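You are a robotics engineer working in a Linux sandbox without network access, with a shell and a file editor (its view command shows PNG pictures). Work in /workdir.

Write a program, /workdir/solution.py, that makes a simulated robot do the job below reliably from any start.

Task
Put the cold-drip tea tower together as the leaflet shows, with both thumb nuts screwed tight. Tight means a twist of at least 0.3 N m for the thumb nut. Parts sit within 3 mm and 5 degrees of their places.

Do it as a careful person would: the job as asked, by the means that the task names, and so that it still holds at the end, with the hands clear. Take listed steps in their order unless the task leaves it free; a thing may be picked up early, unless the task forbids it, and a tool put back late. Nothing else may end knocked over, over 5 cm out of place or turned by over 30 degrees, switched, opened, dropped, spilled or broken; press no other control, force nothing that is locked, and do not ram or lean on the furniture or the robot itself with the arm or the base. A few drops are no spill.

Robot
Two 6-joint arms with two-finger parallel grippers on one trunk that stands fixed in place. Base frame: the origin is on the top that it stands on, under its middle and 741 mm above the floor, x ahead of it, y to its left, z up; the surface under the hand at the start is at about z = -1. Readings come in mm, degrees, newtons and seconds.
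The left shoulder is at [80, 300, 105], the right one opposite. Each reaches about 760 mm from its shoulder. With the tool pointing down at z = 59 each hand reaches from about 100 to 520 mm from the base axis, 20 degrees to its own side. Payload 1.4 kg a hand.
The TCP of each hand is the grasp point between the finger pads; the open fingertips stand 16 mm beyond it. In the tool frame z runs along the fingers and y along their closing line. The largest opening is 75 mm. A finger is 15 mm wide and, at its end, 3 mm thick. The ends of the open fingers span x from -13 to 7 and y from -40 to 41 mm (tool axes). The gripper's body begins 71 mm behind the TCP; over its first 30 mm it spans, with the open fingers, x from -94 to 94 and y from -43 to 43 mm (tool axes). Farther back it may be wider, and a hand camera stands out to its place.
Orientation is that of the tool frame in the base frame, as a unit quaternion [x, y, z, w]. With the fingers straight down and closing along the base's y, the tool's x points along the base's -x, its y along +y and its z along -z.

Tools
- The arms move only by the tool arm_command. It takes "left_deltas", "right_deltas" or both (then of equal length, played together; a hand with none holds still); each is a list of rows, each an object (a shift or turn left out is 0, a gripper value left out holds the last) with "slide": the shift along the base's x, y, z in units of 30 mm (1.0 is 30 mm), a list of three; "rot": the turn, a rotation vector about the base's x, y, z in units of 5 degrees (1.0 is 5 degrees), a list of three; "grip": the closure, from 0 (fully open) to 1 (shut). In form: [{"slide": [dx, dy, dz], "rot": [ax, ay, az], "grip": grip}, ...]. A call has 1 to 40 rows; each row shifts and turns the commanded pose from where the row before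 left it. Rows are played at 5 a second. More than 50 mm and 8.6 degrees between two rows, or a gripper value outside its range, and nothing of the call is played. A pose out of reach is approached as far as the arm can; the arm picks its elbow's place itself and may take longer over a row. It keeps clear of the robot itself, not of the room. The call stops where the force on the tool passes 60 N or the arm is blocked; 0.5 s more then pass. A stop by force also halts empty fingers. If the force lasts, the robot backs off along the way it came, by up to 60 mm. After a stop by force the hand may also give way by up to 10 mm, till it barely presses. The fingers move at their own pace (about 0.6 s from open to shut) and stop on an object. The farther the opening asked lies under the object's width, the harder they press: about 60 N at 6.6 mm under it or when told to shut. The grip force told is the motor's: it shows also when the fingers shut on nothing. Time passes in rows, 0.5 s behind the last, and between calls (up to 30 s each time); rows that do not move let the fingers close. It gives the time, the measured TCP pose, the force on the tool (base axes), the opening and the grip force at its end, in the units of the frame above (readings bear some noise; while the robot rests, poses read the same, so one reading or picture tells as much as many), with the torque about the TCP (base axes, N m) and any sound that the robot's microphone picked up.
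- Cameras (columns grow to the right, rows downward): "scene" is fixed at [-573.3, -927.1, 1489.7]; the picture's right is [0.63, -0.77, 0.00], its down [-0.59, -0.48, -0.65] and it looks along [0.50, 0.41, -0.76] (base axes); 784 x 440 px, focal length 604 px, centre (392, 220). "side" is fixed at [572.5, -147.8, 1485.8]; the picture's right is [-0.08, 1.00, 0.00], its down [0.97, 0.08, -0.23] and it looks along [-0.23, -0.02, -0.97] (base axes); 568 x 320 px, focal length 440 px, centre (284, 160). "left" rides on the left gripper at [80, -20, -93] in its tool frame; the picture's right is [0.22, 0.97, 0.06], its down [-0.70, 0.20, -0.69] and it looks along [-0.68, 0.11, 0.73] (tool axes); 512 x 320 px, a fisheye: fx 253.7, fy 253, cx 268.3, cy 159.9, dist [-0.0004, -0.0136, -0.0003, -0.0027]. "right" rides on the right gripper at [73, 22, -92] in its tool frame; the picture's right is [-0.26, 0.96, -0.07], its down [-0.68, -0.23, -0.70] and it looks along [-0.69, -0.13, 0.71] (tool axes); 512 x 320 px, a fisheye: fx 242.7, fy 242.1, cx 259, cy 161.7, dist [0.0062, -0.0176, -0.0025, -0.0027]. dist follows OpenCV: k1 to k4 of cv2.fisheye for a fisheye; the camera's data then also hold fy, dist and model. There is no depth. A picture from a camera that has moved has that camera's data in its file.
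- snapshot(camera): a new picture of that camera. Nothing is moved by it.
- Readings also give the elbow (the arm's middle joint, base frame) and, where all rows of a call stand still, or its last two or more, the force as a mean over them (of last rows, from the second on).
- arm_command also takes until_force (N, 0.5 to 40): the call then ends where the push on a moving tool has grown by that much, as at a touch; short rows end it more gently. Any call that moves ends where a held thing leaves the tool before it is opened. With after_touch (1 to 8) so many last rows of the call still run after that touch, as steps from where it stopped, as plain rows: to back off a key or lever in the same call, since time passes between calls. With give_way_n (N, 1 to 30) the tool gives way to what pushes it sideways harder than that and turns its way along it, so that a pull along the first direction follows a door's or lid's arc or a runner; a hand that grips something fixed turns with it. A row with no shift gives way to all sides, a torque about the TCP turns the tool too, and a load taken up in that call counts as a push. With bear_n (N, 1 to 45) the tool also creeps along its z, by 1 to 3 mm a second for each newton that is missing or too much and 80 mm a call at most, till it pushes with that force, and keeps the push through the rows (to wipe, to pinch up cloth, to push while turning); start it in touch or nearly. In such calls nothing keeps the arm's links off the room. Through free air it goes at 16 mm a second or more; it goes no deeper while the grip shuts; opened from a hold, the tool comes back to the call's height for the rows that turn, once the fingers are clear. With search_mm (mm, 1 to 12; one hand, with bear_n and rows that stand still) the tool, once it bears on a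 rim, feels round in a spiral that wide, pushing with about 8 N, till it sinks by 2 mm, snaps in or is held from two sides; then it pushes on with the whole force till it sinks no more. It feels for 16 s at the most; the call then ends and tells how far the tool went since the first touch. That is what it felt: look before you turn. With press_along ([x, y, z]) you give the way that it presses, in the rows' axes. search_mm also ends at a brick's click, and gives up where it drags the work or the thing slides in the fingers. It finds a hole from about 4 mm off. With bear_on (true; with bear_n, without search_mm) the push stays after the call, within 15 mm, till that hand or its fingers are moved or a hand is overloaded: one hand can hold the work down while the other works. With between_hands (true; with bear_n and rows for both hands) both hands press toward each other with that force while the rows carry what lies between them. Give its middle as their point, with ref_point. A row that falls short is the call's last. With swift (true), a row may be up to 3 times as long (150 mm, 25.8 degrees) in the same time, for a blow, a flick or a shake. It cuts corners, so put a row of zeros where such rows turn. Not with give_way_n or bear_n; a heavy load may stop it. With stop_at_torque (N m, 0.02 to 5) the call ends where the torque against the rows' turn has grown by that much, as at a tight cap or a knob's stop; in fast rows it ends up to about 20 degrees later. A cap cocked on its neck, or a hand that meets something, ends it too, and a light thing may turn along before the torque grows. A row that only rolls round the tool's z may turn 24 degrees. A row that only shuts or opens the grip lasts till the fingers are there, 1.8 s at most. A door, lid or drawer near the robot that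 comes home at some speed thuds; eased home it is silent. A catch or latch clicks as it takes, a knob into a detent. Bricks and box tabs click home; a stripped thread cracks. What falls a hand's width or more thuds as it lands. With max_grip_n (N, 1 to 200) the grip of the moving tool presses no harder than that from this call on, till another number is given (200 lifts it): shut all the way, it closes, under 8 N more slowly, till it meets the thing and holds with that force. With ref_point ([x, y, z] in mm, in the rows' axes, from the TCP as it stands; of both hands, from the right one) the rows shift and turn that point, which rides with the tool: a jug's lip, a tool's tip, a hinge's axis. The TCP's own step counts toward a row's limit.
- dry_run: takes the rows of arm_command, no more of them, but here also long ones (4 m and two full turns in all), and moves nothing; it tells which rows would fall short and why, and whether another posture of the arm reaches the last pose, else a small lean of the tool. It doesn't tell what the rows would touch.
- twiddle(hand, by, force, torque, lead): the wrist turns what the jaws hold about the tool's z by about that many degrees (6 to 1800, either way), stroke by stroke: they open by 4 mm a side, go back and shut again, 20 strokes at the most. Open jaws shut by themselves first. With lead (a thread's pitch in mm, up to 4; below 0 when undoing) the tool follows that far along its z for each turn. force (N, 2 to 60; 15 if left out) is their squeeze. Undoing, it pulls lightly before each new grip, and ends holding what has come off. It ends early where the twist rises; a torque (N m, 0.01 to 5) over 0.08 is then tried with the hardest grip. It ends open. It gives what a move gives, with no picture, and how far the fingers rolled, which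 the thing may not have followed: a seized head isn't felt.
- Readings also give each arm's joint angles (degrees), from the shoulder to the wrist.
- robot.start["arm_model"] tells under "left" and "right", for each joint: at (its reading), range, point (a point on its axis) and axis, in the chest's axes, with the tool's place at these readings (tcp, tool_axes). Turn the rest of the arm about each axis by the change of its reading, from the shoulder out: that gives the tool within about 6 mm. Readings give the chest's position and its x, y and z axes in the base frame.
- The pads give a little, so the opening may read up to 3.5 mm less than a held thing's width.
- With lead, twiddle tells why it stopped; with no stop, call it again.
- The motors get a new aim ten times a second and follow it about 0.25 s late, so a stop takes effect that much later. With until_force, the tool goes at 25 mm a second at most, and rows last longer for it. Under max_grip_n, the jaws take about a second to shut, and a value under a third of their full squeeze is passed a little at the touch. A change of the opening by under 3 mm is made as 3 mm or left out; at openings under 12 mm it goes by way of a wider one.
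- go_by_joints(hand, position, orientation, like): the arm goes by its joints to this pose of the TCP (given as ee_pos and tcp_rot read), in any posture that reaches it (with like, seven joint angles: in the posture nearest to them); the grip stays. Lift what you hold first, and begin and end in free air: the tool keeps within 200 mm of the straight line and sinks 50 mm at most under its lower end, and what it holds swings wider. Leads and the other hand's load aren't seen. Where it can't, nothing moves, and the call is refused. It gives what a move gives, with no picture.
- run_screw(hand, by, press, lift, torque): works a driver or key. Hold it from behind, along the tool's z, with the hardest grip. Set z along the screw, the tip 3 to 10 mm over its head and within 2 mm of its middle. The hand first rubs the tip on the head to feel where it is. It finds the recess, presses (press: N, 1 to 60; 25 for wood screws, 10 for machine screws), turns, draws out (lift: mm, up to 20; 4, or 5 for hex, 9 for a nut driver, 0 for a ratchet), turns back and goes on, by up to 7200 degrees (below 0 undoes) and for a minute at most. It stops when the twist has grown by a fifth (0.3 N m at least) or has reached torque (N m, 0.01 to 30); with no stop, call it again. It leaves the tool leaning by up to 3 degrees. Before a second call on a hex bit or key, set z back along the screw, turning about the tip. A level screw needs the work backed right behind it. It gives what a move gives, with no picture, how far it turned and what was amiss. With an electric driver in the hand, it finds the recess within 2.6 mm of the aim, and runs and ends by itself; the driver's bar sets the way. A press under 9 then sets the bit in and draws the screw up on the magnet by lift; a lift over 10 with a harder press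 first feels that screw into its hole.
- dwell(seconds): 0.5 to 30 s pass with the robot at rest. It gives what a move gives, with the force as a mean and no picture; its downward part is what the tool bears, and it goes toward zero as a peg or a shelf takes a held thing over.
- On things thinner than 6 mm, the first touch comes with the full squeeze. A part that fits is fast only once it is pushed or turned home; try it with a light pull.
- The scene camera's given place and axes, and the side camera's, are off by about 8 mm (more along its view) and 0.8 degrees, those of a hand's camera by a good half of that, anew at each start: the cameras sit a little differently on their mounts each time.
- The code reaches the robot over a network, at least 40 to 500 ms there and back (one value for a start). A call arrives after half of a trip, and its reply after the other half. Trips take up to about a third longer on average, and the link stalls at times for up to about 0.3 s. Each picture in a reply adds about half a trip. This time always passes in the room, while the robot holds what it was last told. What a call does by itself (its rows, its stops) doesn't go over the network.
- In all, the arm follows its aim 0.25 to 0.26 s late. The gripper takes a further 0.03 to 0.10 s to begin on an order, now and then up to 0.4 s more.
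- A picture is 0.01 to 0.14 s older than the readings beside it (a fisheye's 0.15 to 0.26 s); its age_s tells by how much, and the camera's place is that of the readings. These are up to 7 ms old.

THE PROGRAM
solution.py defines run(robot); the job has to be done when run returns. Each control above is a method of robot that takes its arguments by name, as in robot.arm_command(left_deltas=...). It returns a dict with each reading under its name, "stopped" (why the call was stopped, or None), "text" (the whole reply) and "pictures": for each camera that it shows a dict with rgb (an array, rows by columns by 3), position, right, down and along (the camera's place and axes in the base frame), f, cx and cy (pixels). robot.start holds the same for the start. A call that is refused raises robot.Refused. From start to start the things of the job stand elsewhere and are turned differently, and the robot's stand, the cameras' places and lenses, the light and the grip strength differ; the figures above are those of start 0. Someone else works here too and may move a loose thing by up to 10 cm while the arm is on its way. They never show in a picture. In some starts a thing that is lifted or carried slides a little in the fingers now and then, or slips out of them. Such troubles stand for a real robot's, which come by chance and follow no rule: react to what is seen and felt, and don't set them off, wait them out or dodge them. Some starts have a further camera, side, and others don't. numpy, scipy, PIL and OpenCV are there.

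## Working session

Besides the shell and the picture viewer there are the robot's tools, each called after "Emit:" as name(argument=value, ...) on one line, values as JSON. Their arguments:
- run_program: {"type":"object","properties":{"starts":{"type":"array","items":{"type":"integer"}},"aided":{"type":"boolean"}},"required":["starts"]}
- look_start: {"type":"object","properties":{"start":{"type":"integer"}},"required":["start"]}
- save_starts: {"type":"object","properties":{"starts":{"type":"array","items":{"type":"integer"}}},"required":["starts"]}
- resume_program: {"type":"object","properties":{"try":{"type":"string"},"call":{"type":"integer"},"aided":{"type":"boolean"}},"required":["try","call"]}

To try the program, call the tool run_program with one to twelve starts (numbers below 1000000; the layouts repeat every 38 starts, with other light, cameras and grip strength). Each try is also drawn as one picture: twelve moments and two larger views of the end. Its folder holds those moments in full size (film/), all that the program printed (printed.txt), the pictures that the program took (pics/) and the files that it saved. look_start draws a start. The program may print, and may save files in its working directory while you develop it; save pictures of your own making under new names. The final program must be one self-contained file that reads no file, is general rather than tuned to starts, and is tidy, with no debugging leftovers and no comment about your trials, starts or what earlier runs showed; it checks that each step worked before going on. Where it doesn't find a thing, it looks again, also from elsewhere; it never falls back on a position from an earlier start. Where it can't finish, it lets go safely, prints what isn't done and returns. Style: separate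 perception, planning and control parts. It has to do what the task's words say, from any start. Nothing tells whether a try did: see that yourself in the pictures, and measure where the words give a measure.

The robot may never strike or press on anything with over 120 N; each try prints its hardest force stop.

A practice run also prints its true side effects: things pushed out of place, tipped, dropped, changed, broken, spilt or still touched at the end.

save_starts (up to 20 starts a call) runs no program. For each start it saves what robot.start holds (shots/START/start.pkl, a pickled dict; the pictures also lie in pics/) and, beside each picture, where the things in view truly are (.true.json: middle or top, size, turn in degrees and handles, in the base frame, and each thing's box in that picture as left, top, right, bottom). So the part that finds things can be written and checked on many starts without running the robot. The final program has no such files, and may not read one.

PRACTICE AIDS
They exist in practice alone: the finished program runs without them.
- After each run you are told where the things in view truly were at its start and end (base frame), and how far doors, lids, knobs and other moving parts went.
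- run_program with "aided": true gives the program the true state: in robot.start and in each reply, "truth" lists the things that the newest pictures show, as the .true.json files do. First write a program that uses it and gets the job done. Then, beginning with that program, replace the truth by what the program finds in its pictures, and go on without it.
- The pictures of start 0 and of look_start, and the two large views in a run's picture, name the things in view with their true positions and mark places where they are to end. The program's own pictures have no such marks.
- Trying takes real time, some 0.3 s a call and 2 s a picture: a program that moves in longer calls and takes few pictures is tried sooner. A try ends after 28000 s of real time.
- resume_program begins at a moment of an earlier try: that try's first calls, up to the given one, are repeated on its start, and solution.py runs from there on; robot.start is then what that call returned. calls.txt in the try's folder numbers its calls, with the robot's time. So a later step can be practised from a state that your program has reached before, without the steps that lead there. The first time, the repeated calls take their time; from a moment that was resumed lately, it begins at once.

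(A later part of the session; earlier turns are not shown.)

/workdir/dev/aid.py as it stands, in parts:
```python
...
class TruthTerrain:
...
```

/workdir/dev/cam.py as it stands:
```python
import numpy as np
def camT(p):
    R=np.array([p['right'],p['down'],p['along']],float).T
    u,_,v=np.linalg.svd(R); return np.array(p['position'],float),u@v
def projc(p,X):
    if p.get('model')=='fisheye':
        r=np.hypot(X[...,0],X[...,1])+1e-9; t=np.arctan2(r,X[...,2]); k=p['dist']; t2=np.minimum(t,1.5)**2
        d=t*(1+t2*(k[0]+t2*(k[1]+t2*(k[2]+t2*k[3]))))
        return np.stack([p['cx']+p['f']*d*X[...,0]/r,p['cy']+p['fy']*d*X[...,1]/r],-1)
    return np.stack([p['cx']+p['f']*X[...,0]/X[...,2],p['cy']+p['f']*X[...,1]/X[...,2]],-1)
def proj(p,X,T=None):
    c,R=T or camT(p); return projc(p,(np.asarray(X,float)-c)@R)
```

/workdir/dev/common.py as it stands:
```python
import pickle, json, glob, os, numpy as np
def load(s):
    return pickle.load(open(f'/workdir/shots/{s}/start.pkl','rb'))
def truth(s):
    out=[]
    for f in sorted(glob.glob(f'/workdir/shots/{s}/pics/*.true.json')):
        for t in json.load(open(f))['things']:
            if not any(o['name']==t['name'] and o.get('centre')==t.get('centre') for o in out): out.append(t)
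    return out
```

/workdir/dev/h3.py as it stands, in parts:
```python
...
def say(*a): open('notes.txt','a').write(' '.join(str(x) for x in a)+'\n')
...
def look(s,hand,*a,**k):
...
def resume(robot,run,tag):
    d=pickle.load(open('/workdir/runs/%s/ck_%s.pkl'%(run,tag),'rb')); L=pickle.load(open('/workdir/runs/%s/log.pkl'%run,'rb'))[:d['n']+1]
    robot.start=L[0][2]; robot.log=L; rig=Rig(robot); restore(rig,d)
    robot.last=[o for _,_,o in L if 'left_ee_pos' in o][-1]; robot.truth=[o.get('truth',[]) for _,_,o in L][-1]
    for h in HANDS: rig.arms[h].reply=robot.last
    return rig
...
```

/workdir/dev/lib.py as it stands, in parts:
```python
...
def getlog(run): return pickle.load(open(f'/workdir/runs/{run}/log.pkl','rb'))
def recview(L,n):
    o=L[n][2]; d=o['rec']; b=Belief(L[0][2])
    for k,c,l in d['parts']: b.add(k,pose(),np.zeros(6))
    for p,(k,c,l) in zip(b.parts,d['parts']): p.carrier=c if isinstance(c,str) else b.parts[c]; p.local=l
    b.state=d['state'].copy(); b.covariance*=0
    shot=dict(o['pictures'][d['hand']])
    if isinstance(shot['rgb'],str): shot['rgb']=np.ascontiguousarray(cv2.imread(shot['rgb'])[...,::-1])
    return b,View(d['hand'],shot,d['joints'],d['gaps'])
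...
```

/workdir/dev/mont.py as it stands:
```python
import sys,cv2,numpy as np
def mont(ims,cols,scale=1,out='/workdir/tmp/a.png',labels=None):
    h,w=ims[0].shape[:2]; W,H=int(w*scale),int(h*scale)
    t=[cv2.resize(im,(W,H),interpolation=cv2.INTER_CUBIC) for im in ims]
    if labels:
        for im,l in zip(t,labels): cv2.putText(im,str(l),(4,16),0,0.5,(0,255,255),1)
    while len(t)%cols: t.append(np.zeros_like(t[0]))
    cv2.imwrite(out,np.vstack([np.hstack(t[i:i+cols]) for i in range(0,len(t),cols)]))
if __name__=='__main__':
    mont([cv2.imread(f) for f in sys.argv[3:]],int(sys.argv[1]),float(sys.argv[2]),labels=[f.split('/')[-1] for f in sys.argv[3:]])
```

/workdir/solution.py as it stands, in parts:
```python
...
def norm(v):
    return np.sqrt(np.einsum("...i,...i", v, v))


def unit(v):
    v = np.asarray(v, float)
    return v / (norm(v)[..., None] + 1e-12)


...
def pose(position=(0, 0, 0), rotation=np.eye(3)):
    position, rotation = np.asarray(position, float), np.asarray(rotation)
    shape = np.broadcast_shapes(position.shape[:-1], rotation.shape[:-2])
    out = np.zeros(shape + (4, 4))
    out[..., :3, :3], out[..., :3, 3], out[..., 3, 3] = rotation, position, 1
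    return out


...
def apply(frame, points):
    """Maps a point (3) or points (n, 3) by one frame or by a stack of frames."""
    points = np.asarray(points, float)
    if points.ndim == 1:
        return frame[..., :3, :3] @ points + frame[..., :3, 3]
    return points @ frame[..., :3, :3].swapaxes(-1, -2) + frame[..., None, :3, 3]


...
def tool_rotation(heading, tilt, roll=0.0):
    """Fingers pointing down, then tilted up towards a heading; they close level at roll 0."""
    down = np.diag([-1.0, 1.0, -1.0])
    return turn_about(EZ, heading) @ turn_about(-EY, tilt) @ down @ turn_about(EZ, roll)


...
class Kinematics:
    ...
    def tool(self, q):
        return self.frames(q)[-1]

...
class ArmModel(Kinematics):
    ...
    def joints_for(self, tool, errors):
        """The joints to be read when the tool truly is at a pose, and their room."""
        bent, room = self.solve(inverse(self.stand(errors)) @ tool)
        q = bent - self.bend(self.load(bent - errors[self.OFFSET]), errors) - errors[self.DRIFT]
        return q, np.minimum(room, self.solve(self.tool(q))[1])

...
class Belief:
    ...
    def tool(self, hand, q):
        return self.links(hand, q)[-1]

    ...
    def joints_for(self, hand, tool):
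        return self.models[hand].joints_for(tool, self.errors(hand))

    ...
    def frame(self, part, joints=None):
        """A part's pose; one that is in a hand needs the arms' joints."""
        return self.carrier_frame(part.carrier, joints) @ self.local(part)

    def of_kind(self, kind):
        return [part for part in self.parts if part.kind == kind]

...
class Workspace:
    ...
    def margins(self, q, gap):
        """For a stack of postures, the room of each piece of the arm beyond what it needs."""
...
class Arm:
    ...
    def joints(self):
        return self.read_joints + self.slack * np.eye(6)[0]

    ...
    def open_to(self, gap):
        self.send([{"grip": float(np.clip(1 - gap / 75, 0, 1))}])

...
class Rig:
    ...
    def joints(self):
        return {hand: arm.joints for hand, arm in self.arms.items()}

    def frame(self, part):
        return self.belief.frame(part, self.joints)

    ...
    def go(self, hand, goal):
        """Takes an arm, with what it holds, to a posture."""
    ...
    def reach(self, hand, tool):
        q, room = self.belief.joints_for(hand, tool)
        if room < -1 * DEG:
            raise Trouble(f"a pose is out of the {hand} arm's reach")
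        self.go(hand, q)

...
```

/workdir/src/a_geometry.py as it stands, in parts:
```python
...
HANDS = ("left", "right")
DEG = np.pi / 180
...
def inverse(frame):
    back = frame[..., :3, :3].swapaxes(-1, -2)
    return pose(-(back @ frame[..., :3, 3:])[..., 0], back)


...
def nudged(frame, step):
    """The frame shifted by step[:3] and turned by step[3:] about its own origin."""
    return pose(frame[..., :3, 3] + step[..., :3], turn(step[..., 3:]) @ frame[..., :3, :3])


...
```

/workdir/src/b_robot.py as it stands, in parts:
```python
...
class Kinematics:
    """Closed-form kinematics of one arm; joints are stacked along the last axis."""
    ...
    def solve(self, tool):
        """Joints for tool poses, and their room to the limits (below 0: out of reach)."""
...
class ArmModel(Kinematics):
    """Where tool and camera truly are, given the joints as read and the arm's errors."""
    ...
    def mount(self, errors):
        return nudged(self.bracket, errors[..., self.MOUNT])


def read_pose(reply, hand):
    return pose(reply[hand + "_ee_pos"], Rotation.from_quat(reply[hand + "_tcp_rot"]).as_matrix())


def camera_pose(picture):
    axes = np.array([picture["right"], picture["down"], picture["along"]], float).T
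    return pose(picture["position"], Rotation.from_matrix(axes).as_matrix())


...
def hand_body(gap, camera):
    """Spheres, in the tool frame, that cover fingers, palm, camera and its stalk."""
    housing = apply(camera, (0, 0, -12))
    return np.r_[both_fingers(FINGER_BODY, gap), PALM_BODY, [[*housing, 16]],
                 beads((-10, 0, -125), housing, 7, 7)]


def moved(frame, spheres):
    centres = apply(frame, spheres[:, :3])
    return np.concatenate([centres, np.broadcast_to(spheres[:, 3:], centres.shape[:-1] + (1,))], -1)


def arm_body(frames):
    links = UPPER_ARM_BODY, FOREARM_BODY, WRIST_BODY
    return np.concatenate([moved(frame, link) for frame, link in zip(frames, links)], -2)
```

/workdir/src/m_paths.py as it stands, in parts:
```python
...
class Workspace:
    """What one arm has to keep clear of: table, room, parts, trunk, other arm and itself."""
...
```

View /workdir/tmp/a.png

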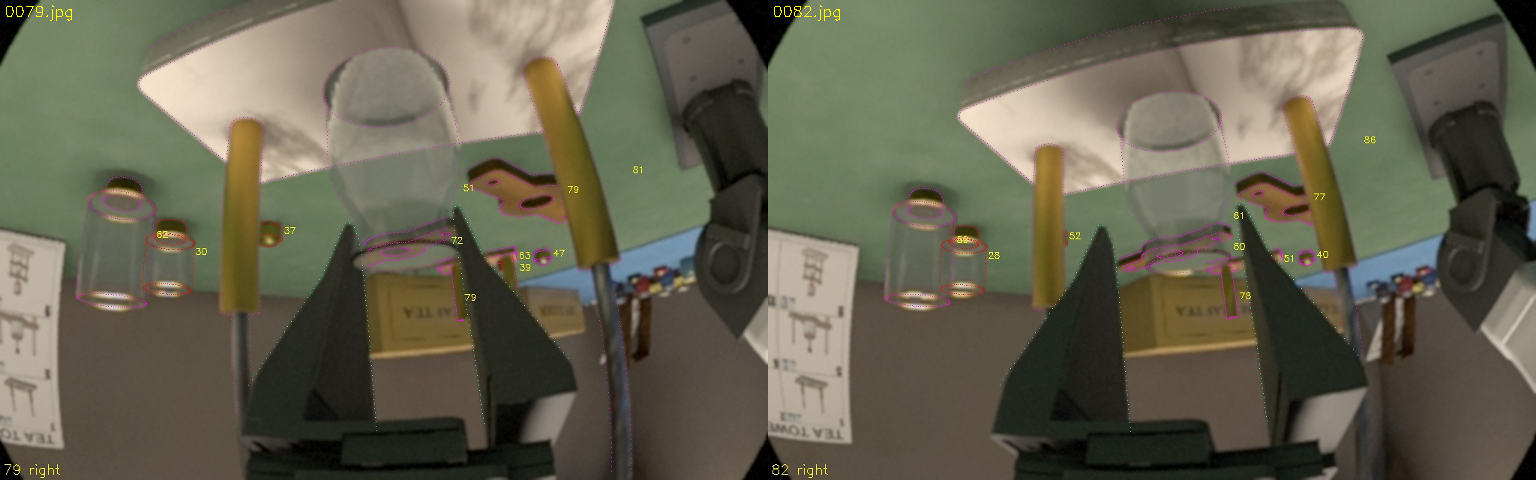

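```bash
cd /workdir/dev; cat > cl.py <<'E'
from lib import *
# clearance along the rows of a call: RUN call
run,n=sys.argv[1],int(sys.argv[2]); L=getlog(run); m=max(i for i in range(n) if 'rec' in L[i][2]); b,v=recview(L,m)
k=L[n][1]; h='left' if 'left_deltas' in k else 'right'; C=L[n][2]['cmd']; T=[C]
for r in k[h+'_deltas'][::-1]: T.append(nudged(T[-1],-np.r_[np.array(r['slide'])*30,np.array(r['rot'])*5*DEG]))
q,room=b.models[h].solve(np.array(T[::-1])); J={a:b.models[a].solve(read_pose(L[n][2],a))[0] for a in HANDS}; sp=Workspace(b,TruthTerrain(L[0][2]['truth']),h,J); gap=L[n][2][h+'_finger_gap']
links=b.links(h,q); S=np.concatenate([moved(links[-1],hand_body(gap,b.mount(h))),arm_body(links)[:,2:]],1); R=sp.room(S)
for i in range(len(q)): print(i,(q[i]/DEG).round(1),'room %.1f'%(room[i]/DEG),links[-1][i,:3,3].round(),'clear %.1f sph %d'%(R[i].min(),R[i].argmin()),S[i,R[i].argmin()].round())
E
python cl.py 017_start18 83 | head -18; python cl.py 017_start3 345 | head -24; python cl.py 017_start11 101;  python cl.py 017_start11 196; python cl.py 017_start7 219
```

```text
0 [72.8 13.1 97.3 36.5  5.5  9.9] room 35.8 [195.  96.  98.] clear 16.1 sph 60 [243.  98. 212.  15.]
1 [70.5 12.2 96.7 37.3  5.3  9.6] room 35.5 [210.  90. 106.] clear 3.2 sph 60 [257.  89. 221.  15.]
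2 [68.5 11.2 96.2 37.8  5.2  9.3] room 35.2 [223.  85. 115.] clear 4.2 sph 47 [267.  76. 193.  14.]
3 [66.3 10.2 95.7 38.4  5.   8.9] room 35.0 [237.  78. 125.] clear 10.5 sph 47 [280.  67. 203.  14.]
4 [63.8  9.  95.1 39.   4.7  8.7] room 34.7 [253.  70. 137.] clear 24.8 sph 62 [268.  83. 253.  15.]
5 [60.9  7.6 94.4 39.7  4.5  8.4] room 34.3 [270.  59. 150.] clear 10.5 sph 20 [254.  91. 206.  10.]
6 [57.6  6.  93.6 40.5  4.2  8.1] room 33.9 [289.  46. 165.] clear 7.2 sph 20 [274.  76. 222.  10.]
7 [53.9  4.1 92.8 41.4  4.   7.7] room 33.5 [309.  28. 182.] clear 32.9 sph 17 [297.  58. 224.   6.]
8 [49.7  2.  91.8 42.4  3.8  7.3] room 33.0 [329.   7. 201.] clear 65.1 sph 16 [308.  28. 232.   6.]
9 [45.  -0.3 90.8 43.5  3.6  6.8] room 32.5 [349. -19. 221.] clear 99.1 sph 18 [311.  -5. 252.  10.]
10 [40.  -2.7 89.6 44.7  3.3  6.3] room 31.9 [367. -49. 243.] clear 168.9 sph 73 [  77. -292.  197.   36.]
11 [34.7 -5.4 88.5 45.9  3.   5.8] room 31.3 [381. -83. 265.] clear 168.6 sph 73 [  74. -295.  197.   36.]
12 [29.2 -8.1 87.2 47.2  2.7  5.2] room 30.7 [ 391. -119.  288.] clear 166.0 sph 26 [ 413. -139.  279.    2.]
13 [ 23.6 -10.9  85.9  48.6   2.4   4.7] room 30.1 [ 396. -157.  310.] clear 166.9 sph 26 [ 416. -178.  301.    2.]
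14 [ 18.  -13.7  84.7  49.9   2.1   4.1] room 29.5 [ 395. -194.  331.] clear 166.3 sph 73 [  63. -303.  195.   36.]
15 [ 12.5 -16.4  83.4  51.2   1.8   3.6] room 28.8 [ 389. -230.  351.] clear 165.1 sph 73 [  58. -304.  194.   36.]
16 [  7.2 -19.   82.3  52.5   1.5   3. ] room 28.2 [ 379. -262.  369.] clear 163.7 sph 73 [  54. -304.  192.   36.]
17 [  2.2 -21.5  81.1  53.7   1.2   2.5] room 27.7 [ 366. -290.  385.] clear 162.2 sph 73 [  50. -303.  191.   36.]
0 [ 25.2 -35.1  75.   59.8   0.2   0.2] room -5.1 [245. 386. 462.] clear 146.0 sph 73 [ 30. 285. 181.  36.]
1 [ 22.7 -34.2  75.8  59.2   0.2   0.8] room -2.4 [256. 382. 457.] clear 146.8 sph 73 [ 31. 287. 182.  36.]
2 [ 20.8 -33.5  76.5  58.5   0.6   1.5] room -0.0 [266. 377. 453.] clear 147.5 sph 73 [ 31. 289. 183.  36.]
3 [ 18.8 -32.7  77.3  57.7   1.1   2.2] room 2.6 [276. 372. 448.] clear 148.3 sph 73 [ 32. 290. 183.  36.]
4 [ 16.8 -31.8  78.2  56.8   1.7   3. ] room 5.4 [288. 365. 443.] clear 149.1 sph 73 [ 33. 291. 184.  36.]
5 [ 14.5 -30.8  79.2  55.9   2.5   3.9] room 8.6 [300. 357. 436.] clear 150.0 sph 73 [ 34. 293. 185.  36.]
6 [ 11.9 -29.7  80.4  54.7   3.4   4.9] room 12.1 [313. 347. 429.] clear 151.0 sph 73 [ 35. 295. 186.  36.]
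7 [  9.2 -28.4  81.6  53.5   4.5   6.1] room 16.0 [327. 334. 420.] clear 152.1 sph 73 [ 37. 296. 187.  36.]
8 [  6.1 -26.9  83.1  52.    5.8   7.4] room 20.3 [341. 318. 410.] clear 153.2 sph 73 [ 38. 298. 188.  36.]
9 [  2.7 -25.3  84.6  50.4   7.2   8.8] room 24.9 [355. 299. 398.] clear 154.5 sph 73 [ 41. 299. 189.  36.]
10 [ -1.  -23.6  86.3  48.7   8.7  10.4] room 29.7 [368. 277. 384.] clear 155.7 sph 73 [ 43. 301. 191.  36.]
11 [ -4.9 -21.7  88.2  46.8  10.4  12.1] room 31.2 [380. 251. 368.] clear 56.7 sph 65 [245. 283. 322.  16.]
12 [ -9.1 -19.7  90.1  44.9  12.2  13.9] room 32.2 [389. 222. 351.] clear 43.7 sph 65 [257. 270. 309.  16.]
13 [-13.5 -17.6  92.1  42.8  14.1  15.8] room 33.2 [394. 190. 332.] clear 30.3 sph 65 [268. 255. 294.  16.]
14 [-18.  -15.4  94.2  40.7  16.   17.7] room 34.2 [394. 157. 311.] clear 16.8 sph 65 [277. 237. 278.  16.]
15 [-22.5 -13.2  96.3  38.5  18.   19.7] room 35.3 [391. 123. 290.] clear 4.5 sph 65 [283. 218. 261.  16.]
16 [-27.1 -11.1  98.5  36.4  19.9  21.6] room 36.3 [382.  90. 269.] clear -4.5 sph 65 [287. 197. 244.  16.]
17 [-31.5  -8.9 100.5  34.2  21.9  23.6] room 37.4 [369.  58. 247.] clear -21.8 sph 65 [288. 177. 226.  16.]
18 [-35.9  -6.8 102.6  32.2  23.7  25.4] room 38.4 [353.  28. 225.] clear -2.9 sph 65 [286. 157. 207.  16.]
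19 [-40.1  -4.8 104.5  30.2  25.5  27.2] room 39.4 [333.   2. 204.] clear 12.0 sph 65 [281. 138. 190.  16.]
20 [-44.   -2.9 106.3  28.3  27.2  28.9] room 40.3 [312. -20. 185.] clear 18.3 sph 85 [247. 121. 369.  44.]
21 [-47.6  -1.2 108.   26.6  28.8  30.5] room 41.1 [290. -39. 167.] clear 17.6 sph 85 [241. 104. 354.  44.]
22 [-51.    0.4 109.6  25.   30.2  31.9] room 41.9 [268. -54. 150.] clear 22.6 sph 84 [213. 113. 350.  36.]
23 [-54.    1.9 111.   23.6  31.5  33.3] room 42.6 [246. -66. 135.] clear 29.3 sph 84 [207. 100. 339.  36.]
0 [-20.5 -14.3 111.   62.4  17.4  36.4] room 24.6 [293. 190. 151.] clear 15.1 sph 47 [287. 153. 226.  14.]
1 [-20.5 -14.4 111.9  61.6  17.4  36.3] room 25.4 [293. 190. 147.] clear 14.5 sph 47 [287. 153. 222.  14.]
2 [-20.5 -14.4 112.7  60.9  17.4  36.3] room 26.1 [293. 190. 144.] clear 14.3 sph 47 [287. 153. 219.  14.]
3 [-20.5 -14.5 113.6  60.1  17.4  36.3] room 26.9 [293. 190. 140.] clear 14.2 sph 47 [287. 153. 215.  14.]
4 [-20.5 -14.6 114.4  59.3  17.4  36.3] room 27.7 [293. 190. 137.] clear 14.2 sph 47 [287. 153. 212.  14.]
5 [-20.6 -14.6 115.2  58.5  17.4  36.3] room 28.5 [293. 190. 133.] clear 14.2 sph 47 [287. 153. 209.  14.]
6 [-20.6 -14.6 116.1  57.7  17.4  36.3] room 29.3 [293. 190. 130.] clear 12.4 sph 61 [297. 146. 241.  15.]
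7 [-20.6 -14.7 116.9  56.9  17.4  36.3] room 30.1 [293. 190. 126.] clear 9.7 sph 61 [297. 146. 237.  15.]
0 [-10.9 -25.1  97.   61.3  -8.3 -10. ] room 25.7 [324. 267. 276.] clear 42.1 sph 0 [332. 276. 262.   2.]
1 [-10.9 -25.5  97.6  60.7  -8.3 -10. ] room 26.3 [325. 267. 275.] clear 41.0 sph 0 [332. 276. 261.   2.]
2 [-10.9 -25.7  98.3  60.4  -8.3 -10. ] room 26.6 [324. 267. 273.] clear 39.0 sph 0 [332. 276. 259.   2.]
3 [-10.8 -25.9  98.9  60.   -8.2 -10. ] room 27.0 [324. 267. 271.] clear 36.9 sph 0 [332. 276. 257.   2.]
4 [-10.8 -26.1  99.5  59.7  -8.2 -10. ] room 27.3 [324. 267. 268.] clear 34.8 sph 0 [331. 276. 255.   2.]
5 [-10.7 -26.3 100.1  59.4  -8.2 -10. ] room 27.6 [324. 267. 266.] clear 32.8 sph 0 [331. 277. 253.   2.]
6 [-10.7 -26.6 100.7  59.   -8.2 -10. ] room 28.0 [324. 268. 264.] clear 30.7 sph 0 [331. 277. 251.   2.]
0 [ 25.7  -7.1  87.5  52.4 -32.7 -25.9] room 30.9 [353. -81. 275.] clear 43.1 sph 0 [349. -69. 262.   2.]
1 [ 25.6  -7.2  88.   52.  -32.8 -25.9] room 31.1 [353. -81. 273.] clear 41.3 sph 0 [348. -69. 260.   2.]
2 [ 25.6  -7.4  88.6  51.7 -32.9 -25.9] room 31.4 [353. -81. 271.] clear 39.4 sph 0 [348. -70. 258.   2.]
3 [ 25.5  -7.5  89.1  51.3 -33.  -26. ] room 31.7 [353. -81. 269.] clear 37.6 sph 0 [348. -70. 256.   2.]
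4 [ 25.5  -7.6  89.7  51.  -33.1 -26. ] room 32.0 [353. -82. 267.] clear 35.8 sph 0 [348. -70. 254.   2.]
5 [ 25.4  -7.7  90.2  50.6 -33.2 -26. ] room 32.2 [353. -82. 265.] clear 33.9 sph 0 [348. -70. 253.   2.]
6 [ 25.4  -7.9  90.8  50.2 -33.2 -26. ] room 32.5 [353. -82. 264.] clear 32.2 sph 0 [348. -70. 251.   2.]
```

```bash
cd /workdir/dev; R=../runs/017_start; python mont.py 2 0.75 ${R}16/ov/0187.jpg ${R}16/ov/0194.jpg ${R}11/ov/0100.jpg ${R}11/ov/0102.jpg ${R}7/ov/0218.jpg ${R}3/ov/0337.jpg; python - <<'E'
from lib import *
L=getlog('017_start16')
for i in range(186,196):
    o=L[i][2]; print(i,L[i][0],[(k,len(v) if 'delt' in k else v) for k,v in L[i][1].items()],o.get('left_ee_pos'),o.get('left_finger_gap'),o.get('left_gripper_force'),[(t['centre'],t['tilt']) for t in o['truth'] if 'sleeve' in t['name'] or 'peg' in t['name']])
for st in (3,7,11,13,14,16):
    L=getlog('017_start%d'%st)
    for h in HANDS:
        K=Kinematics(h); R=[]; prev=None
        for n,k,o in L:
            if h+'_deltas' in k and not o['stopped']:
                q=K.solve(read_pose(o,h))[0]; c=K.solve(o['cmd'])[0]
                if prev is not None: R.append(np.r_[c-q,o['lag'],q-prev])
                prev=q
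        R=np.array(R)/DEG; e,l,d=R[:,:6],R[:,6:12],R[:,12:]; m=np.abs(d)>1; sg=np.sign(l)
        print(st,h[0],'lag',np.array([np.median((e*sg)[m[:,j],j]) for j in range(6)]),'sd',np.array([np.std((e*sg)[m[:,j],j]) for j in range(6)]),'max',np.abs(e).max(0))
E
```

```text
186 arm_command [('left_deltas', 6), ('until_force', 20)] [319.5, 312.0, 54.3] 37.0 0.0 [([325.0, 308.0, 41.0], 0), ([391.0, 315.0, 41.0], 0), ([364.0, 326.0, 7.0], 0)]
187 snapshot [('camera', 'left')] None None None [([325.0, 308.0, 41.0], 0), ([391.0, 315.0, 41.0], 0), ([364.0, 326.0, 7.0], 0)]
188 arm_command [('left_deltas', 1)] [319.5, 312.8, 53.3] 37.0 0.1 [([325.0, 308.0, 41.0], 0), ([391.0, 315.0, 41.0], 0), ([364.0, 326.0, 7.0], 0)]
189 arm_command [('left_deltas', 1)] [319.1, 314.0, 52.9] 37.0 0.1 [([325.0, 308.0, 41.0], 0), ([391.0, 315.0, 41.0], 0), ([364.0, 326.0, 7.0], 0)]
190 arm_command [('left_deltas', 1)] [320.6, 314.4, 54.9] 37.0 0.0 [([325.0, 308.0, 41.0], 0), ([391.0, 315.0, 41.0], 0), ([364.0, 326.0, 7.0], 0)]
191 arm_command [('left_deltas', 1)] [319.7, 314.5, 54.2] 37.0 0.2 [([325.0, 308.0, 41.0], 0), ([391.0, 315.0, 41.0], 0), ([364.0, 326.0, 7.0], 0)]
192 arm_command [('left_deltas', 1), ('max_grip_n', 200)] [319.4, 314.0, 54.3] 15.9 58.2 [([325.0, 308.0, 41.0], 0), ([391.0, 315.0, 41.0], 0), ([364.0, 326.0, 7.0], 0)]
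193 arm_command [('left_deltas', 8)] [319.0, 314.0, 88.4] 14.9 58.5 [([324.0, 308.0, 47.0], 1), ([391.0, 315.0, 41.0], 0), ([364.0, 326.0, 7.0], 0)]
194 snapshot [('camera', 'left')] None None None [([324.0, 308.0, 47.0], 1), ([391.0, 315.0, 41.0], 0), ([364.0, 326.0, 7.0], 0)]
195 arm_command [('left_deltas', 25)] [259.6, -26.4, 277.9] 14.8 58.1 [([264.0, -29.0, 228.0], 2), ([391.0, 315.0, 41.0], 0)]
3 l lag [0.   0.14 0.13 0.39 0.26 0.48] sd [2.4  1.13 1.68 9.9  3.02 8.99] max [16.15  5.46  6.41 30.64 18.62 24.52]
3 r lag [ 0.07  0.04 -0.05  0.21  0.16  0.35] sd [0.37 0.2  0.47 0.47 0.45 0.2 ] max [1.33 0.89 1.99 1.82 1.41 0.75]
7 l lag [0.05 0.05 0.08 0.17 0.27 0.33] sd [0.18 0.18 0.24 0.41 0.19 0.27] max [0.46 0.53 0.82 1.28 0.64 0.99]
7 r lag [0.04 0.1  0.17 0.27 0.34 0.25] sd [0.53 0.25 0.33 0.56 0.7  0.36] max [2.38 0.73 0.98 1.83 2.48 1.12]
11 l lag [ 0.03 -0.06  0.07  0.19  0.26  0.26] sd [0.3  0.44 0.45 1.79 0.47 0.4 ] max [ 0.9   1.26  1.11 11.64  2.02  1.46]
11 r lag [0.18 0.02 0.35 0.3  0.34 0.32] sd [0.69 0.35 0.46 0.33 0.63 0.18] max [1.84 0.64 1.28 0.73 1.86 0.96]
13 l lag [0.06 0.03 0.09 0.32 0.14 0.24] sd [0.36 0.23 0.32 0.4  0.41 0.29] max [1.25 0.74 1.11 1.58 1.59 0.88]
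13 r lag [ 0.03  0.02 -0.02  0.13  0.22  0.25] sd [0.45 0.41 0.8  0.44 0.36 0.35] max [1.93 1.55 2.9  1.76 1.87 1.1 ]
14 l lag [0.12 0.2  0.31 0.47 0.3  0.25] sd [0.31 0.29 0.48 0.56 0.25 0.29] max [0.99 1.1  1.8  1.96 0.87 1.29]
14 r lag [0.21 0.16 0.17 0.05 0.4  0.61] sd [0.44 0.29 0.39 0.27 0.62 0.27] max [1.28 0.5  0.8  0.52 1.43 1.12]
16 l lag [-0.01 -0.01  0.03  0.25  0.27  0.25] sd [0.3  0.23 0.4  1.36 0.43 0.39] max [1.29 1.02 1.19 7.96 1.45 1.27]
16 r lag [ 0.07  0.13 -0.01  0.43  0.43  0.41] sd [0.58 0.32 0.28 0.36 0.38 0.31] max [1.7  0.67 0.75 0.97 1.68 1.1 ]
```

View /workdir/tmp/a.png

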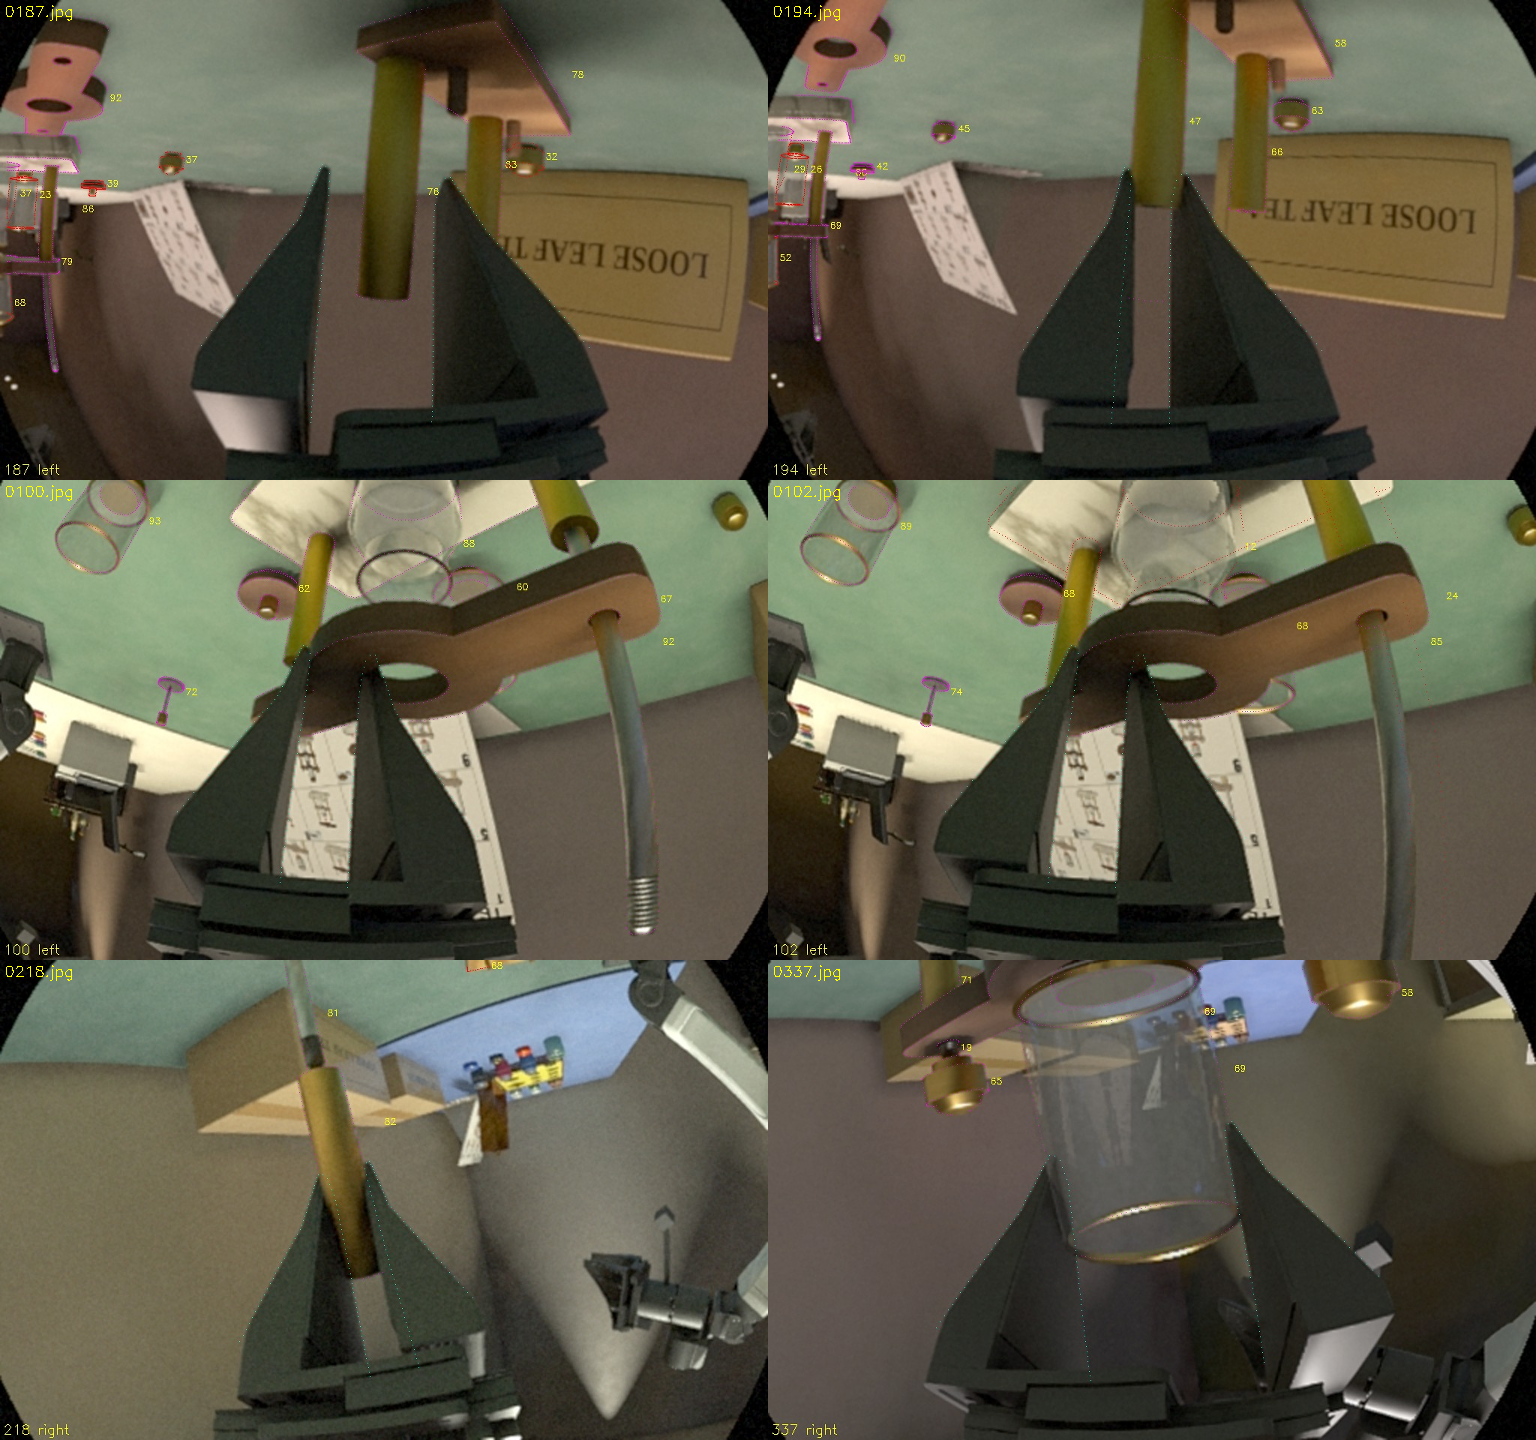

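```bash
cd /workdir/dev; python - <<'E'
from lib import *
np.set_printoptions(precision=2,suppress=True,linewidth=200,floatmode='fixed',sign=' ')
L=getlog('017_start7'); h='right'; K=Kinematics(h); prev=None
for i,(n,k,o) in enumerate(L):
    if h+'_deltas' in k:
        T=read_pose(o,h); q=K.solve(T)[0]; c=K.solve(o['cmd'])[0]; C=o['cmd']
        if 199<i<228: print(i,len(k[h+'_deltas']),'dcmd',(c-pc)/DEG,'err',(c-q)/DEG,(C-T)[:3,3].round(1))
        prev=q; pc=c
    if k.get('camera')==h and 199<i<228:
        T=camera_pose(o['pictures'][h])@inverse(ArmModel(h,L[0][2]).bracket); print(i,'   later',' '*32,'err',(c-K.solve(T)[0])/DEG,(C-T)[:3,3].round(1))
print(L[219][2]['text'])
E
```

```text
201 1 dcmd [ 0.00  0.00  0.00  0.00  0.00  0.00] err [ 2.38  0.28 -0.65  0.18  2.48  0.21] [ 0.70  1.50  2.20]
202 33 dcmd [ 97.38  66.30   8.25 -47.48 -13.97  -7.05] err [ 0.23  0.39 -0.39 -0.17 -0.04 -0.14] [-1.50  2.50 -0.40]
203    later                                  err [ 0.23  0.37 -0.44 -0.09  0.07 -0.19] [-1.30  2.50 -0.20]
204 7 dcmd [ 0.72  6.17 -5.49 -0.80  1.18  0.92] err [ 0.05  0.24 -0.31 -0.21  0.27  0.33] [ 0.60  1.70  0.30]
205    later                                  err [ 0.14  0.29 -0.43 -0.09  0.53  0.37] [ 0.40  2.00  0.30]
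206 6 dcmd [ 0.69  5.25 -5.27 -0.13  0.40  0.51] err [ 0.09  0.49 -0.54  0.08  0.27  0.50] [-0.00  1.70 -1.40]
207    later                                  err [ 0.10  0.45 -0.47  0.08  0.33  0.46] [-0.10  1.50 -1.60]
208 1 dcmd [-0.02  0.21 -0.20  0.21 -0.01  0.15] err [ 0.11  0.31 -0.31  0.23  0.37  0.47] [-0.30  0.50 -1.80]
209 1 dcmd [ 0.00  0.00  0.00  0.00  0.00  0.00] err [ 0.07  0.13  0.07 -0.07  0.29  0.22] [-0.10 -0.00 -1.80]
210 8 dcmd [-0.13 -1.57 -5.96  7.53 -0.13 -0.10] err [ 0.01 -0.17 -0.33 -0.49  0.13  0.19] [ 0.90  2.50  5.50]
211    later                                  err [-0.03 -0.08 -0.62 -0.19  0.12  0.12] [ 1.30  2.50  5.80]
212 25 dcmd [-48.36 -47.49  18.49  36.17 -20.52 -20.31] err [ 0.30 -0.39  0.35 -0.40 -0.12  0.57] [-2.20  1.80  1.10]
213    later                                  err [ 0.34 -0.38  0.31 -0.39 -0.01  0.54] [-2.00  1.80  1.20]
214 4 dcmd [ 0.67 -0.90  2.70 -2.49  0.20  0.29] err [ 0.12 -0.25  0.34 -1.13 -0.10  0.06] [ 1.50  1.80  2.00]
215 1 dcmd [-0.26  0.05  0.07 -0.41 -0.13 -0.48] err [ 0.39 -0.17  0.08 -0.98  0.44  0.20] [ 1.50  2.20  2.40]
216 1 dcmd [ 0.10  0.08 -0.22 -0.01  0.72  0.30] err [ 0.41 -0.22  0.19 -1.07  0.40  0.31] [ 1.20  2.40  2.30]
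217 1 dcmd [ 0.10 -0.09  0.13 -0.09 -0.23  0.06] err [ 0.09 -0.23  0.24 -0.98 -0.07  0.18] [ 1.30  1.50  2.30]
218    later                                  err [ 0.21 -0.22  0.11 -0.90  0.11  0.21] [ 1.10  1.80  2.60]
219 6 dcmd [-0.30 -0.80  3.29 -2.11 -0.51 -0.12] err [ 0.27  0.05  0.51  0.79  0.41  0.04] [-3.10 -0.70 -5.80]
220    later                                  err [ 0.24  0.10  0.46  0.81  0.39 -0.03] [-2.80 -0.80 -5.90]
221 12 dcmd [ 0.14 -2.24 11.41 -8.29  0.64 -0.12] err [ 0.00  0.14 -0.46  1.83  0.89 -0.08] [-2.20 -3.70 -2.90]
222    later                                  err [ 0.03  0.09 -0.47  1.86  0.89 -0.04] [-2.50 -3.60 -2.60]
223 11 dcmd [ 0.28 -0.99  9.59 -8.45  0.44 -0.01] err [ 0.02 -0.08  0.07  0.76  0.63 -0.00] [-1.30 -2.30 -2.40]
224    later                                  err [ 0.04 -0.11 -0.02  0.89  0.69 -0.02] [-1.50 -2.40 -1.90]
225 5 dcmd [ 0.03  0.05  3.55 -3.14  0.21  0.06] err [ 0.10 -0.16  0.30  0.72  0.78  0.29] [-2.20 -2.50 -3.50]
226    later                                  err [ 0.08 -0.08  0.16  0.87  0.81  0.20] [-1.90 -2.60 -3.30]
227 1 dcmd [ 0.00  0.00  0.00  0.00  0.00  0.00] err [ 0.07  0.00 -0.12  0.56  0.70  0.30] [-0.40 -1.60 -1.20]
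time: 518.0
left_ee_pos: [248.7, 389.2, 464.2]
left_tcp_rot: [-0.165, 0.746, 0.143, 0.629]
left_wrist_force: [-0.6, 2.2, 1.8]
left_moment: [0.05, -0.04, -0.04]
left_finger_gap: 31.2
left_gripper_force: 0.0
left_joint angles: [-25.1, -35.1, 0.0, 75.0, 59.7, 90.1, -0.3]
left_elbow: [-59.2, 243.9, 321.1]
right_ee_pos: [352.3, -79.0, 280.4]
right_tcp_rot: [-0.484, 0.737, 0.261, 0.393]
right_wrist_force: [-1.9, 0.1, 1.8]
right_moment: [-0.07, -0.02, -0.05]
right_finger_gap: 15.4
right_gripper_force: 58.2
right_joint angles: [25.2, -7.9, 0.0, 90.2, 49.5, 56.4, -26.1]
right_elbow: [45.1, -307.2, 367.1]
right joints allow a turn about the tool's z of: [150.0, -90.0]
chest position: [0.2, 0.0, 104.8]
chest axes: [[1.0, 0.0, 0.0], [0.0, 1.0, 0.0], [0.0, 0.0, 1.0]]
```

```bash
cd /workdir/dev; python - <<'E'
from lib import *
for st in (3,7,11,12,13,14,16):
    L=getlog('017_start%d'%st); N=open(f'../runs/017_start{st}/notes.txt').read().split('lower shelf')[1].split('CHECK')[0].split('\n'); ns=[int(l.split()[1]) for l in N if l.startswith('  look')][-3:-1]
    for n in ns:
        b,v=recview(L,n); B=b.frame(b.of_kind('base')[0]); T=b.tool(v.hand,v.joints[v.hand]); t=[t for t in L[n][2]['truth'] if 'base' in t['name']][0]
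        if st==11 and n==ns[1]: B[:2,3]=t['centre'][:2]
        print(st,n,'tilt %.0f'%(np.arccos(-T[2,2])/DEG),apply(inverse(T)@B,np.array([[-75,0,238],[75,0,238]])*b.scale).round().tolist(),b.mount(v.hand)[:3,3].round(),L[n-1][2][v.hand+'_wrist_force'],L[n-1][2][v.hand+'_moment'])
E
cat > e7.py <<'E'
def main(robot):
    rig=resume(robot,'017_start13','0'); b=rig.belief
    R=tool_rotation(60*DEG,50*DEG); rig.reach('right',pose((330,-90,420),R)); C=rig.arms['right'].tool@b.mount('right')
    P=apply(C,unit([0,-.2,1])*270); say(P)
    for gap in (20,75):
        rig.arms['left'].open_to(gap)
        for hd,tilt,roll in ((-30,80,0),(-30,80,90),(-30,80,-90),(-100,90,0)):
            R=tool_rotation(hd*DEG,tilt*DEG,roll*DEG); T=pose(P-R@[-30,0,-70],R)
            try: rig.reach('left',T); rig.look('right')
            except Trouble as e: say(e)
E
cd ..; cat src/*.py dev/aid.py dev/h3.py dev/e7.py > solution.py; grep CHECK runs/017_start13/notes.txt | head -1
```

```text
3 104 tilt 30 [[-104.0, -8.0, -20.0], [27.0, -47.0, -95.0]] [ 88. -20. -99.] [1.9, -0.2, 2.8] [0.07, 0.04, 0.02]
3 106 tilt 30 [[-123.0, -7.0, -51.0], [8.0, -47.0, -126.0]] [ 88. -20. -99.] [1.0, -1.8, 5.6] [-0.02, 0.39, 0.04]
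7 104 tilt 25 [[26.0, 54.0, -87.0], [-92.0, -6.0, -33.0]] [  85.   24. -100.] [2.7, 1.8, 1.8] [0.04, 0.05, 0.06]
7 106 tilt 24 [[15.0, 55.0, -111.0], [-103.0, -6.0, -58.0]] [  85.   24. -100.] [-0.4, 0.4, 2.1] [-0.02, 0.04, 0.0]
11 100 tilt 25 [[18.0, 64.0, -85.0], [-85.0, -17.0, -37.0]] [ 81.  -7. -93.] [2.6, -1.8, 2.4] [-0.03, 0.07, -0.02]
11 102 tilt 27 [[6.0, 63.0, -104.0], [-95.0, -18.0, -52.0]] [ 81.  -7. -93.] [-1.1, 2.8, 7.9] [-0.53, -0.27, 0.01]
12 104 tilt 30 [[4.0, 76.0, -83.0], [-83.0, -26.0, -32.0]] [ 78. -12. -96.] [2.4, -0.5, 2.3] [0.04, 0.0, 0.02]
12 106 tilt 31 [[-9.0, 75.0, -104.0], [-95.0, -27.0, -51.0]] [ 78. -12. -96.] [2.2, 2.0, 8.1] [-0.56, 0.03, -0.14]
13 122 tilt 29 [[-92.0, 19.0, -26.0], [16.0, -71.0, -87.0]] [ 79. -15. -90.] [3.8, -2.2, 2.7] [0.04, 0.08, -0.01]
13 124 tilt 29 [[-110.0, 19.0, -56.0], [-2.0, -71.0, -117.0]] [ 79. -15. -90.] [3.4, -2.9, 5.2] [0.08, 0.32, -0.05]
14 112 tilt 24 [[-97.0, -4.0, -31.0], [33.0, -45.0, -90.0]] [ 78. -16. -89.] [3.5, -0.6, 1.3] [0.02, 0.06, 0.02]
14 114 tilt 24 [[-111.0, -5.0, -59.0], [19.0, -46.0, -118.0]] [ 78. -16. -89.] [4.1, -2.6, 2.7] [0.0, 0.01, 0.03]
16 123 tilt 35 [[-4.0, 75.0, -82.0], [-85.0, -26.0, -26.0]] [ 71. -21. -92.] [2.7, -3.6, 2.0] [0.09, -0.03, 0.07]
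16 125 tilt 35 [[-18.0, 74.0, -101.0], [-98.0, -26.0, -45.0]] [ 71. -21. -92.] [-2.5, 4.8, -2.0] [-0.04, -0.13, -0.01]
CHECKPOINT 0 53
```

Emit:
resume_program(try="017_start13", call=53, aided=true)

```text
start 13: the program ran to its end; ended at 192 s after 0 calls; force stops 0; side effects: none; picture: runs/018_start13/film.png
truly, at the start (base frame, mm): marble tower base middle [258.0, 41.0, 121.0], turned 172.0 degrees; glass carafe middle [508.0, -138.0, 44.0], turned 125.0 degrees; walnut shelf middle [296.0, 190.0, 5.0], turned -174.0 degrees; walnut shelf middle [529.0, 247.0, 5.0], turned -92.0 degrees; short glass beaker middle [260.0, -296.0, 33.0], turned 6.0 degrees; tall glass beaker middle [350.0, -205.0, 47.0], turned -111.0 degrees; leaf press middle [201.0, -208.0, 33.0], turned -9.0 degrees; walnut lid middle [432.0, -321.0, 15.0], turned -170.0 degrees; brass sleeve middle [268.0, 377.0, 51.0], turned -48.0 degrees; brass sleeve middle [322.0, 385.0, 51.0], turned -154.0 degrees; thumb nut middle [480.0, 77.0, 11.0], turned -113.0 degrees; thumb nut middle [520.0, -2.0, 11.0], turned 65.0 degrees; peg board middle [296.0, 376.0, 13.0], turned -113.0 degrees; leaflet middle [639.0, -441.0, 126.0], turned -82.0 degrees; tea leaf carton middle [678.0, 366.0, 60.0], turned -84.0 degrees
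truly, at the end (base frame, mm): marble tower base middle [258.0, 41.0, 121.0], turned 172.0 degrees; glass carafe middle [508.0, -138.0, 44.0], turned 125.0 degrees; walnut shelf middle [296.0, 190.0, 5.0], turned -174.0 degrees; walnut shelf middle [529.0, 247.0, 5.0], turned -92.0 degrees; short glass beaker middle [260.0, -296.0, 33.0], turned 6.0 degrees; tall glass beaker middle [350.0, -205.0, 47.0], turned -111.0 degrees; leaf press middle [201.0, -208.0, 33.0], turned -9.0 degrees; walnut lid middle [432.0, -321.0, 15.0], turned -170.0 degrees; brass sleeve middle [268.0, 377.0, 51.0], turned -48.0 degrees; brass sleeve middle [322.0, 385.0, 51.0], turned -154.0 degrees; thumb nut middle [480.0, 77.0, 11.0], turned -113.0 degrees; thumb nut middle [520.0, -2.0, 11.0], turned 65.0 degrees
Traceback (most recent call last):
  File "solution.py", line 1730, in run
    try: main(spy)
         ~~~~^^^^^
  File "solution.py", line 1736, in main
    R=tool_rotation(60*DEG,50*DEG); rig.reach('right',pose((330,-90,420),R)); C=rig.arms['right'].tool@b.mount('right')
                                    ~~~~~~~~~^^^^^^^^^^^^^^^^^^^^^^^^^^^^^^^
  File "solution.py", line 1514, in reach
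    raise Trouble(f"a pose is out of the {hand} arm's reach")
<run_path>.Trouble: a pose is out of the right arm's reach
```

```bash
cd /workdir/dev; cat > e7.py <<'E'
def main(robot):
    rig=resume(robot,'017_start13','0'); b=rig.belief; rng=np.random.default_rng(0); S={}
    for h in HANDS:
        q=rng.uniform(np.array([-90,-30,20,-75,-70,-110])*DEG,np.array([90,60,150,80,70,110])*DEG,(40000,6)); T=b.tool(h,q); m=(T[:,2,3]>380)&(T[:,2,3]<560)&(np.abs(T[:,1,3]-(90 if h=='left' else -110))<100)&(T[:,0,3]>220)&(T[:,0,3]<480)&(b.joints_for(h,T)[1]>.1); S[h]=q[m][:1500],T[m][:1500]
        rig.go(h,np.array([0,-15,65,60,0,0])*DEG)
    Cs=S['right'][1]@b.mount('right'); P=apply(S['left'][1],(-40,0,-60)); E=apply(inverse(S['left'][1]),Cs[:,:3,3])-(-40,0,-60); V=apply(inverse(Cs),P).swapaxes(0,1)
    for gap,d in ((20,(0,1,0)),(20,(0,-1,0)),(20,(-1,0,0)),(20,(0,0,1)),(75,(0,0,1)),(75,(-1,0,0))):
        rig.arms['left'].open_to(gap); c=10*(1-unit(E)@d)+10*(1-unit(V)@unit([0,-.2,1]))+np.abs(norm(E)-270)/300
        for k in np.argsort(c.ravel())[:300]:
            i,j=np.unravel_index(k,c.shape); J=dict(left=S['left'][0][i],right=S['right'][0][j])
            if Workspace(b,rig.terrain,'right',J).margins(J['right'][None],75).min()>15: break
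        rig.go('right',np.array([0,-15,65,60,0,0])*DEG); rig.go('left',J['left']); rig.go('right',J['right']); rig.look('right')
E
cd ..; cat src/*.py dev/aid.py dev/h3.py dev/e7.py > solution.py
```

```text
(no output)
```

Emit:
resume_program(try="017_start13", call=53, aided=true)

```text
start 13: the program ran to its end; ended at 307 s after 32 calls; force stops 0; side effects: none; picture: runs/019_start13/film.png
truly, at the start (base frame, mm): marble tower base middle [258.0, 41.0, 121.0], turned 172.0 degrees; glass carafe middle [508.0, -138.0, 44.0], turned 125.0 degrees; walnut shelf middle [296.0, 190.0, 5.0], turned -174.0 degrees; walnut shelf middle [529.0, 247.0, 5.0], turned -92.0 degrees; short glass beaker middle [260.0, -296.0, 33.0], turned 6.0 degrees; tall glass beaker middle [350.0, -205.0, 47.0], turned -111.0 degrees; leaf press middle [201.0, -208.0, 33.0], turned -9.0 degrees; walnut lid middle [432.0, -321.0, 15.0], turned -170.0 degrees; brass sleeve middle [268.0, 377.0, 51.0], turned -48.0 degrees; brass sleeve middle [322.0, 385.0, 51.0], turned -154.0 degrees; thumb nut middle [480.0, 77.0, 11.0], turned -113.0 degrees; thumb nut middle [520.0, -2.0, 11.0], turned 65.0 degrees; peg board middle [296.0, 376.0, 13.0], turned -113.0 degrees; leaflet middle [639.0, -441.0, 126.0], turned -82.0 degrees; tea leaf carton middle [678.0, 366.0, 60.0], turned -84.0 degrees
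truly, at the end (base frame, mm): marble tower base middle [258.0, 41.0, 121.0], turned 172.0 degrees; glass carafe middle [508.0, -138.0, 44.0], turned 125.0 degrees; walnut shelf middle [296.0, 190.0, 5.0], turned -174.0 degrees; walnut shelf middle [529.0, 247.0, 5.0], turned -92.0 degrees; short glass beaker middle [260.0, -296.0, 33.0], turned 6.0 degrees; tall glass beaker middle [350.0, -205.0, 47.0], turned -111.0 degrees; leaf press middle [201.0, -208.0, 33.0], turned -9.0 degrees; walnut lid middle [432.0, -321.0, 15.0], turned -170.0 degrees; brass sleeve middle [268.0, 377.0, 51.0], turned -48.0 degrees; brass sleeve middle [322.0, 385.0, 51.0], turned -154.0 degrees; thumb nut middle [480.0, 77.0, 11.0], turned -113.0 degrees; thumb nut middle [520.0, -2.0, 11.0], turned 65.0 degrees
```

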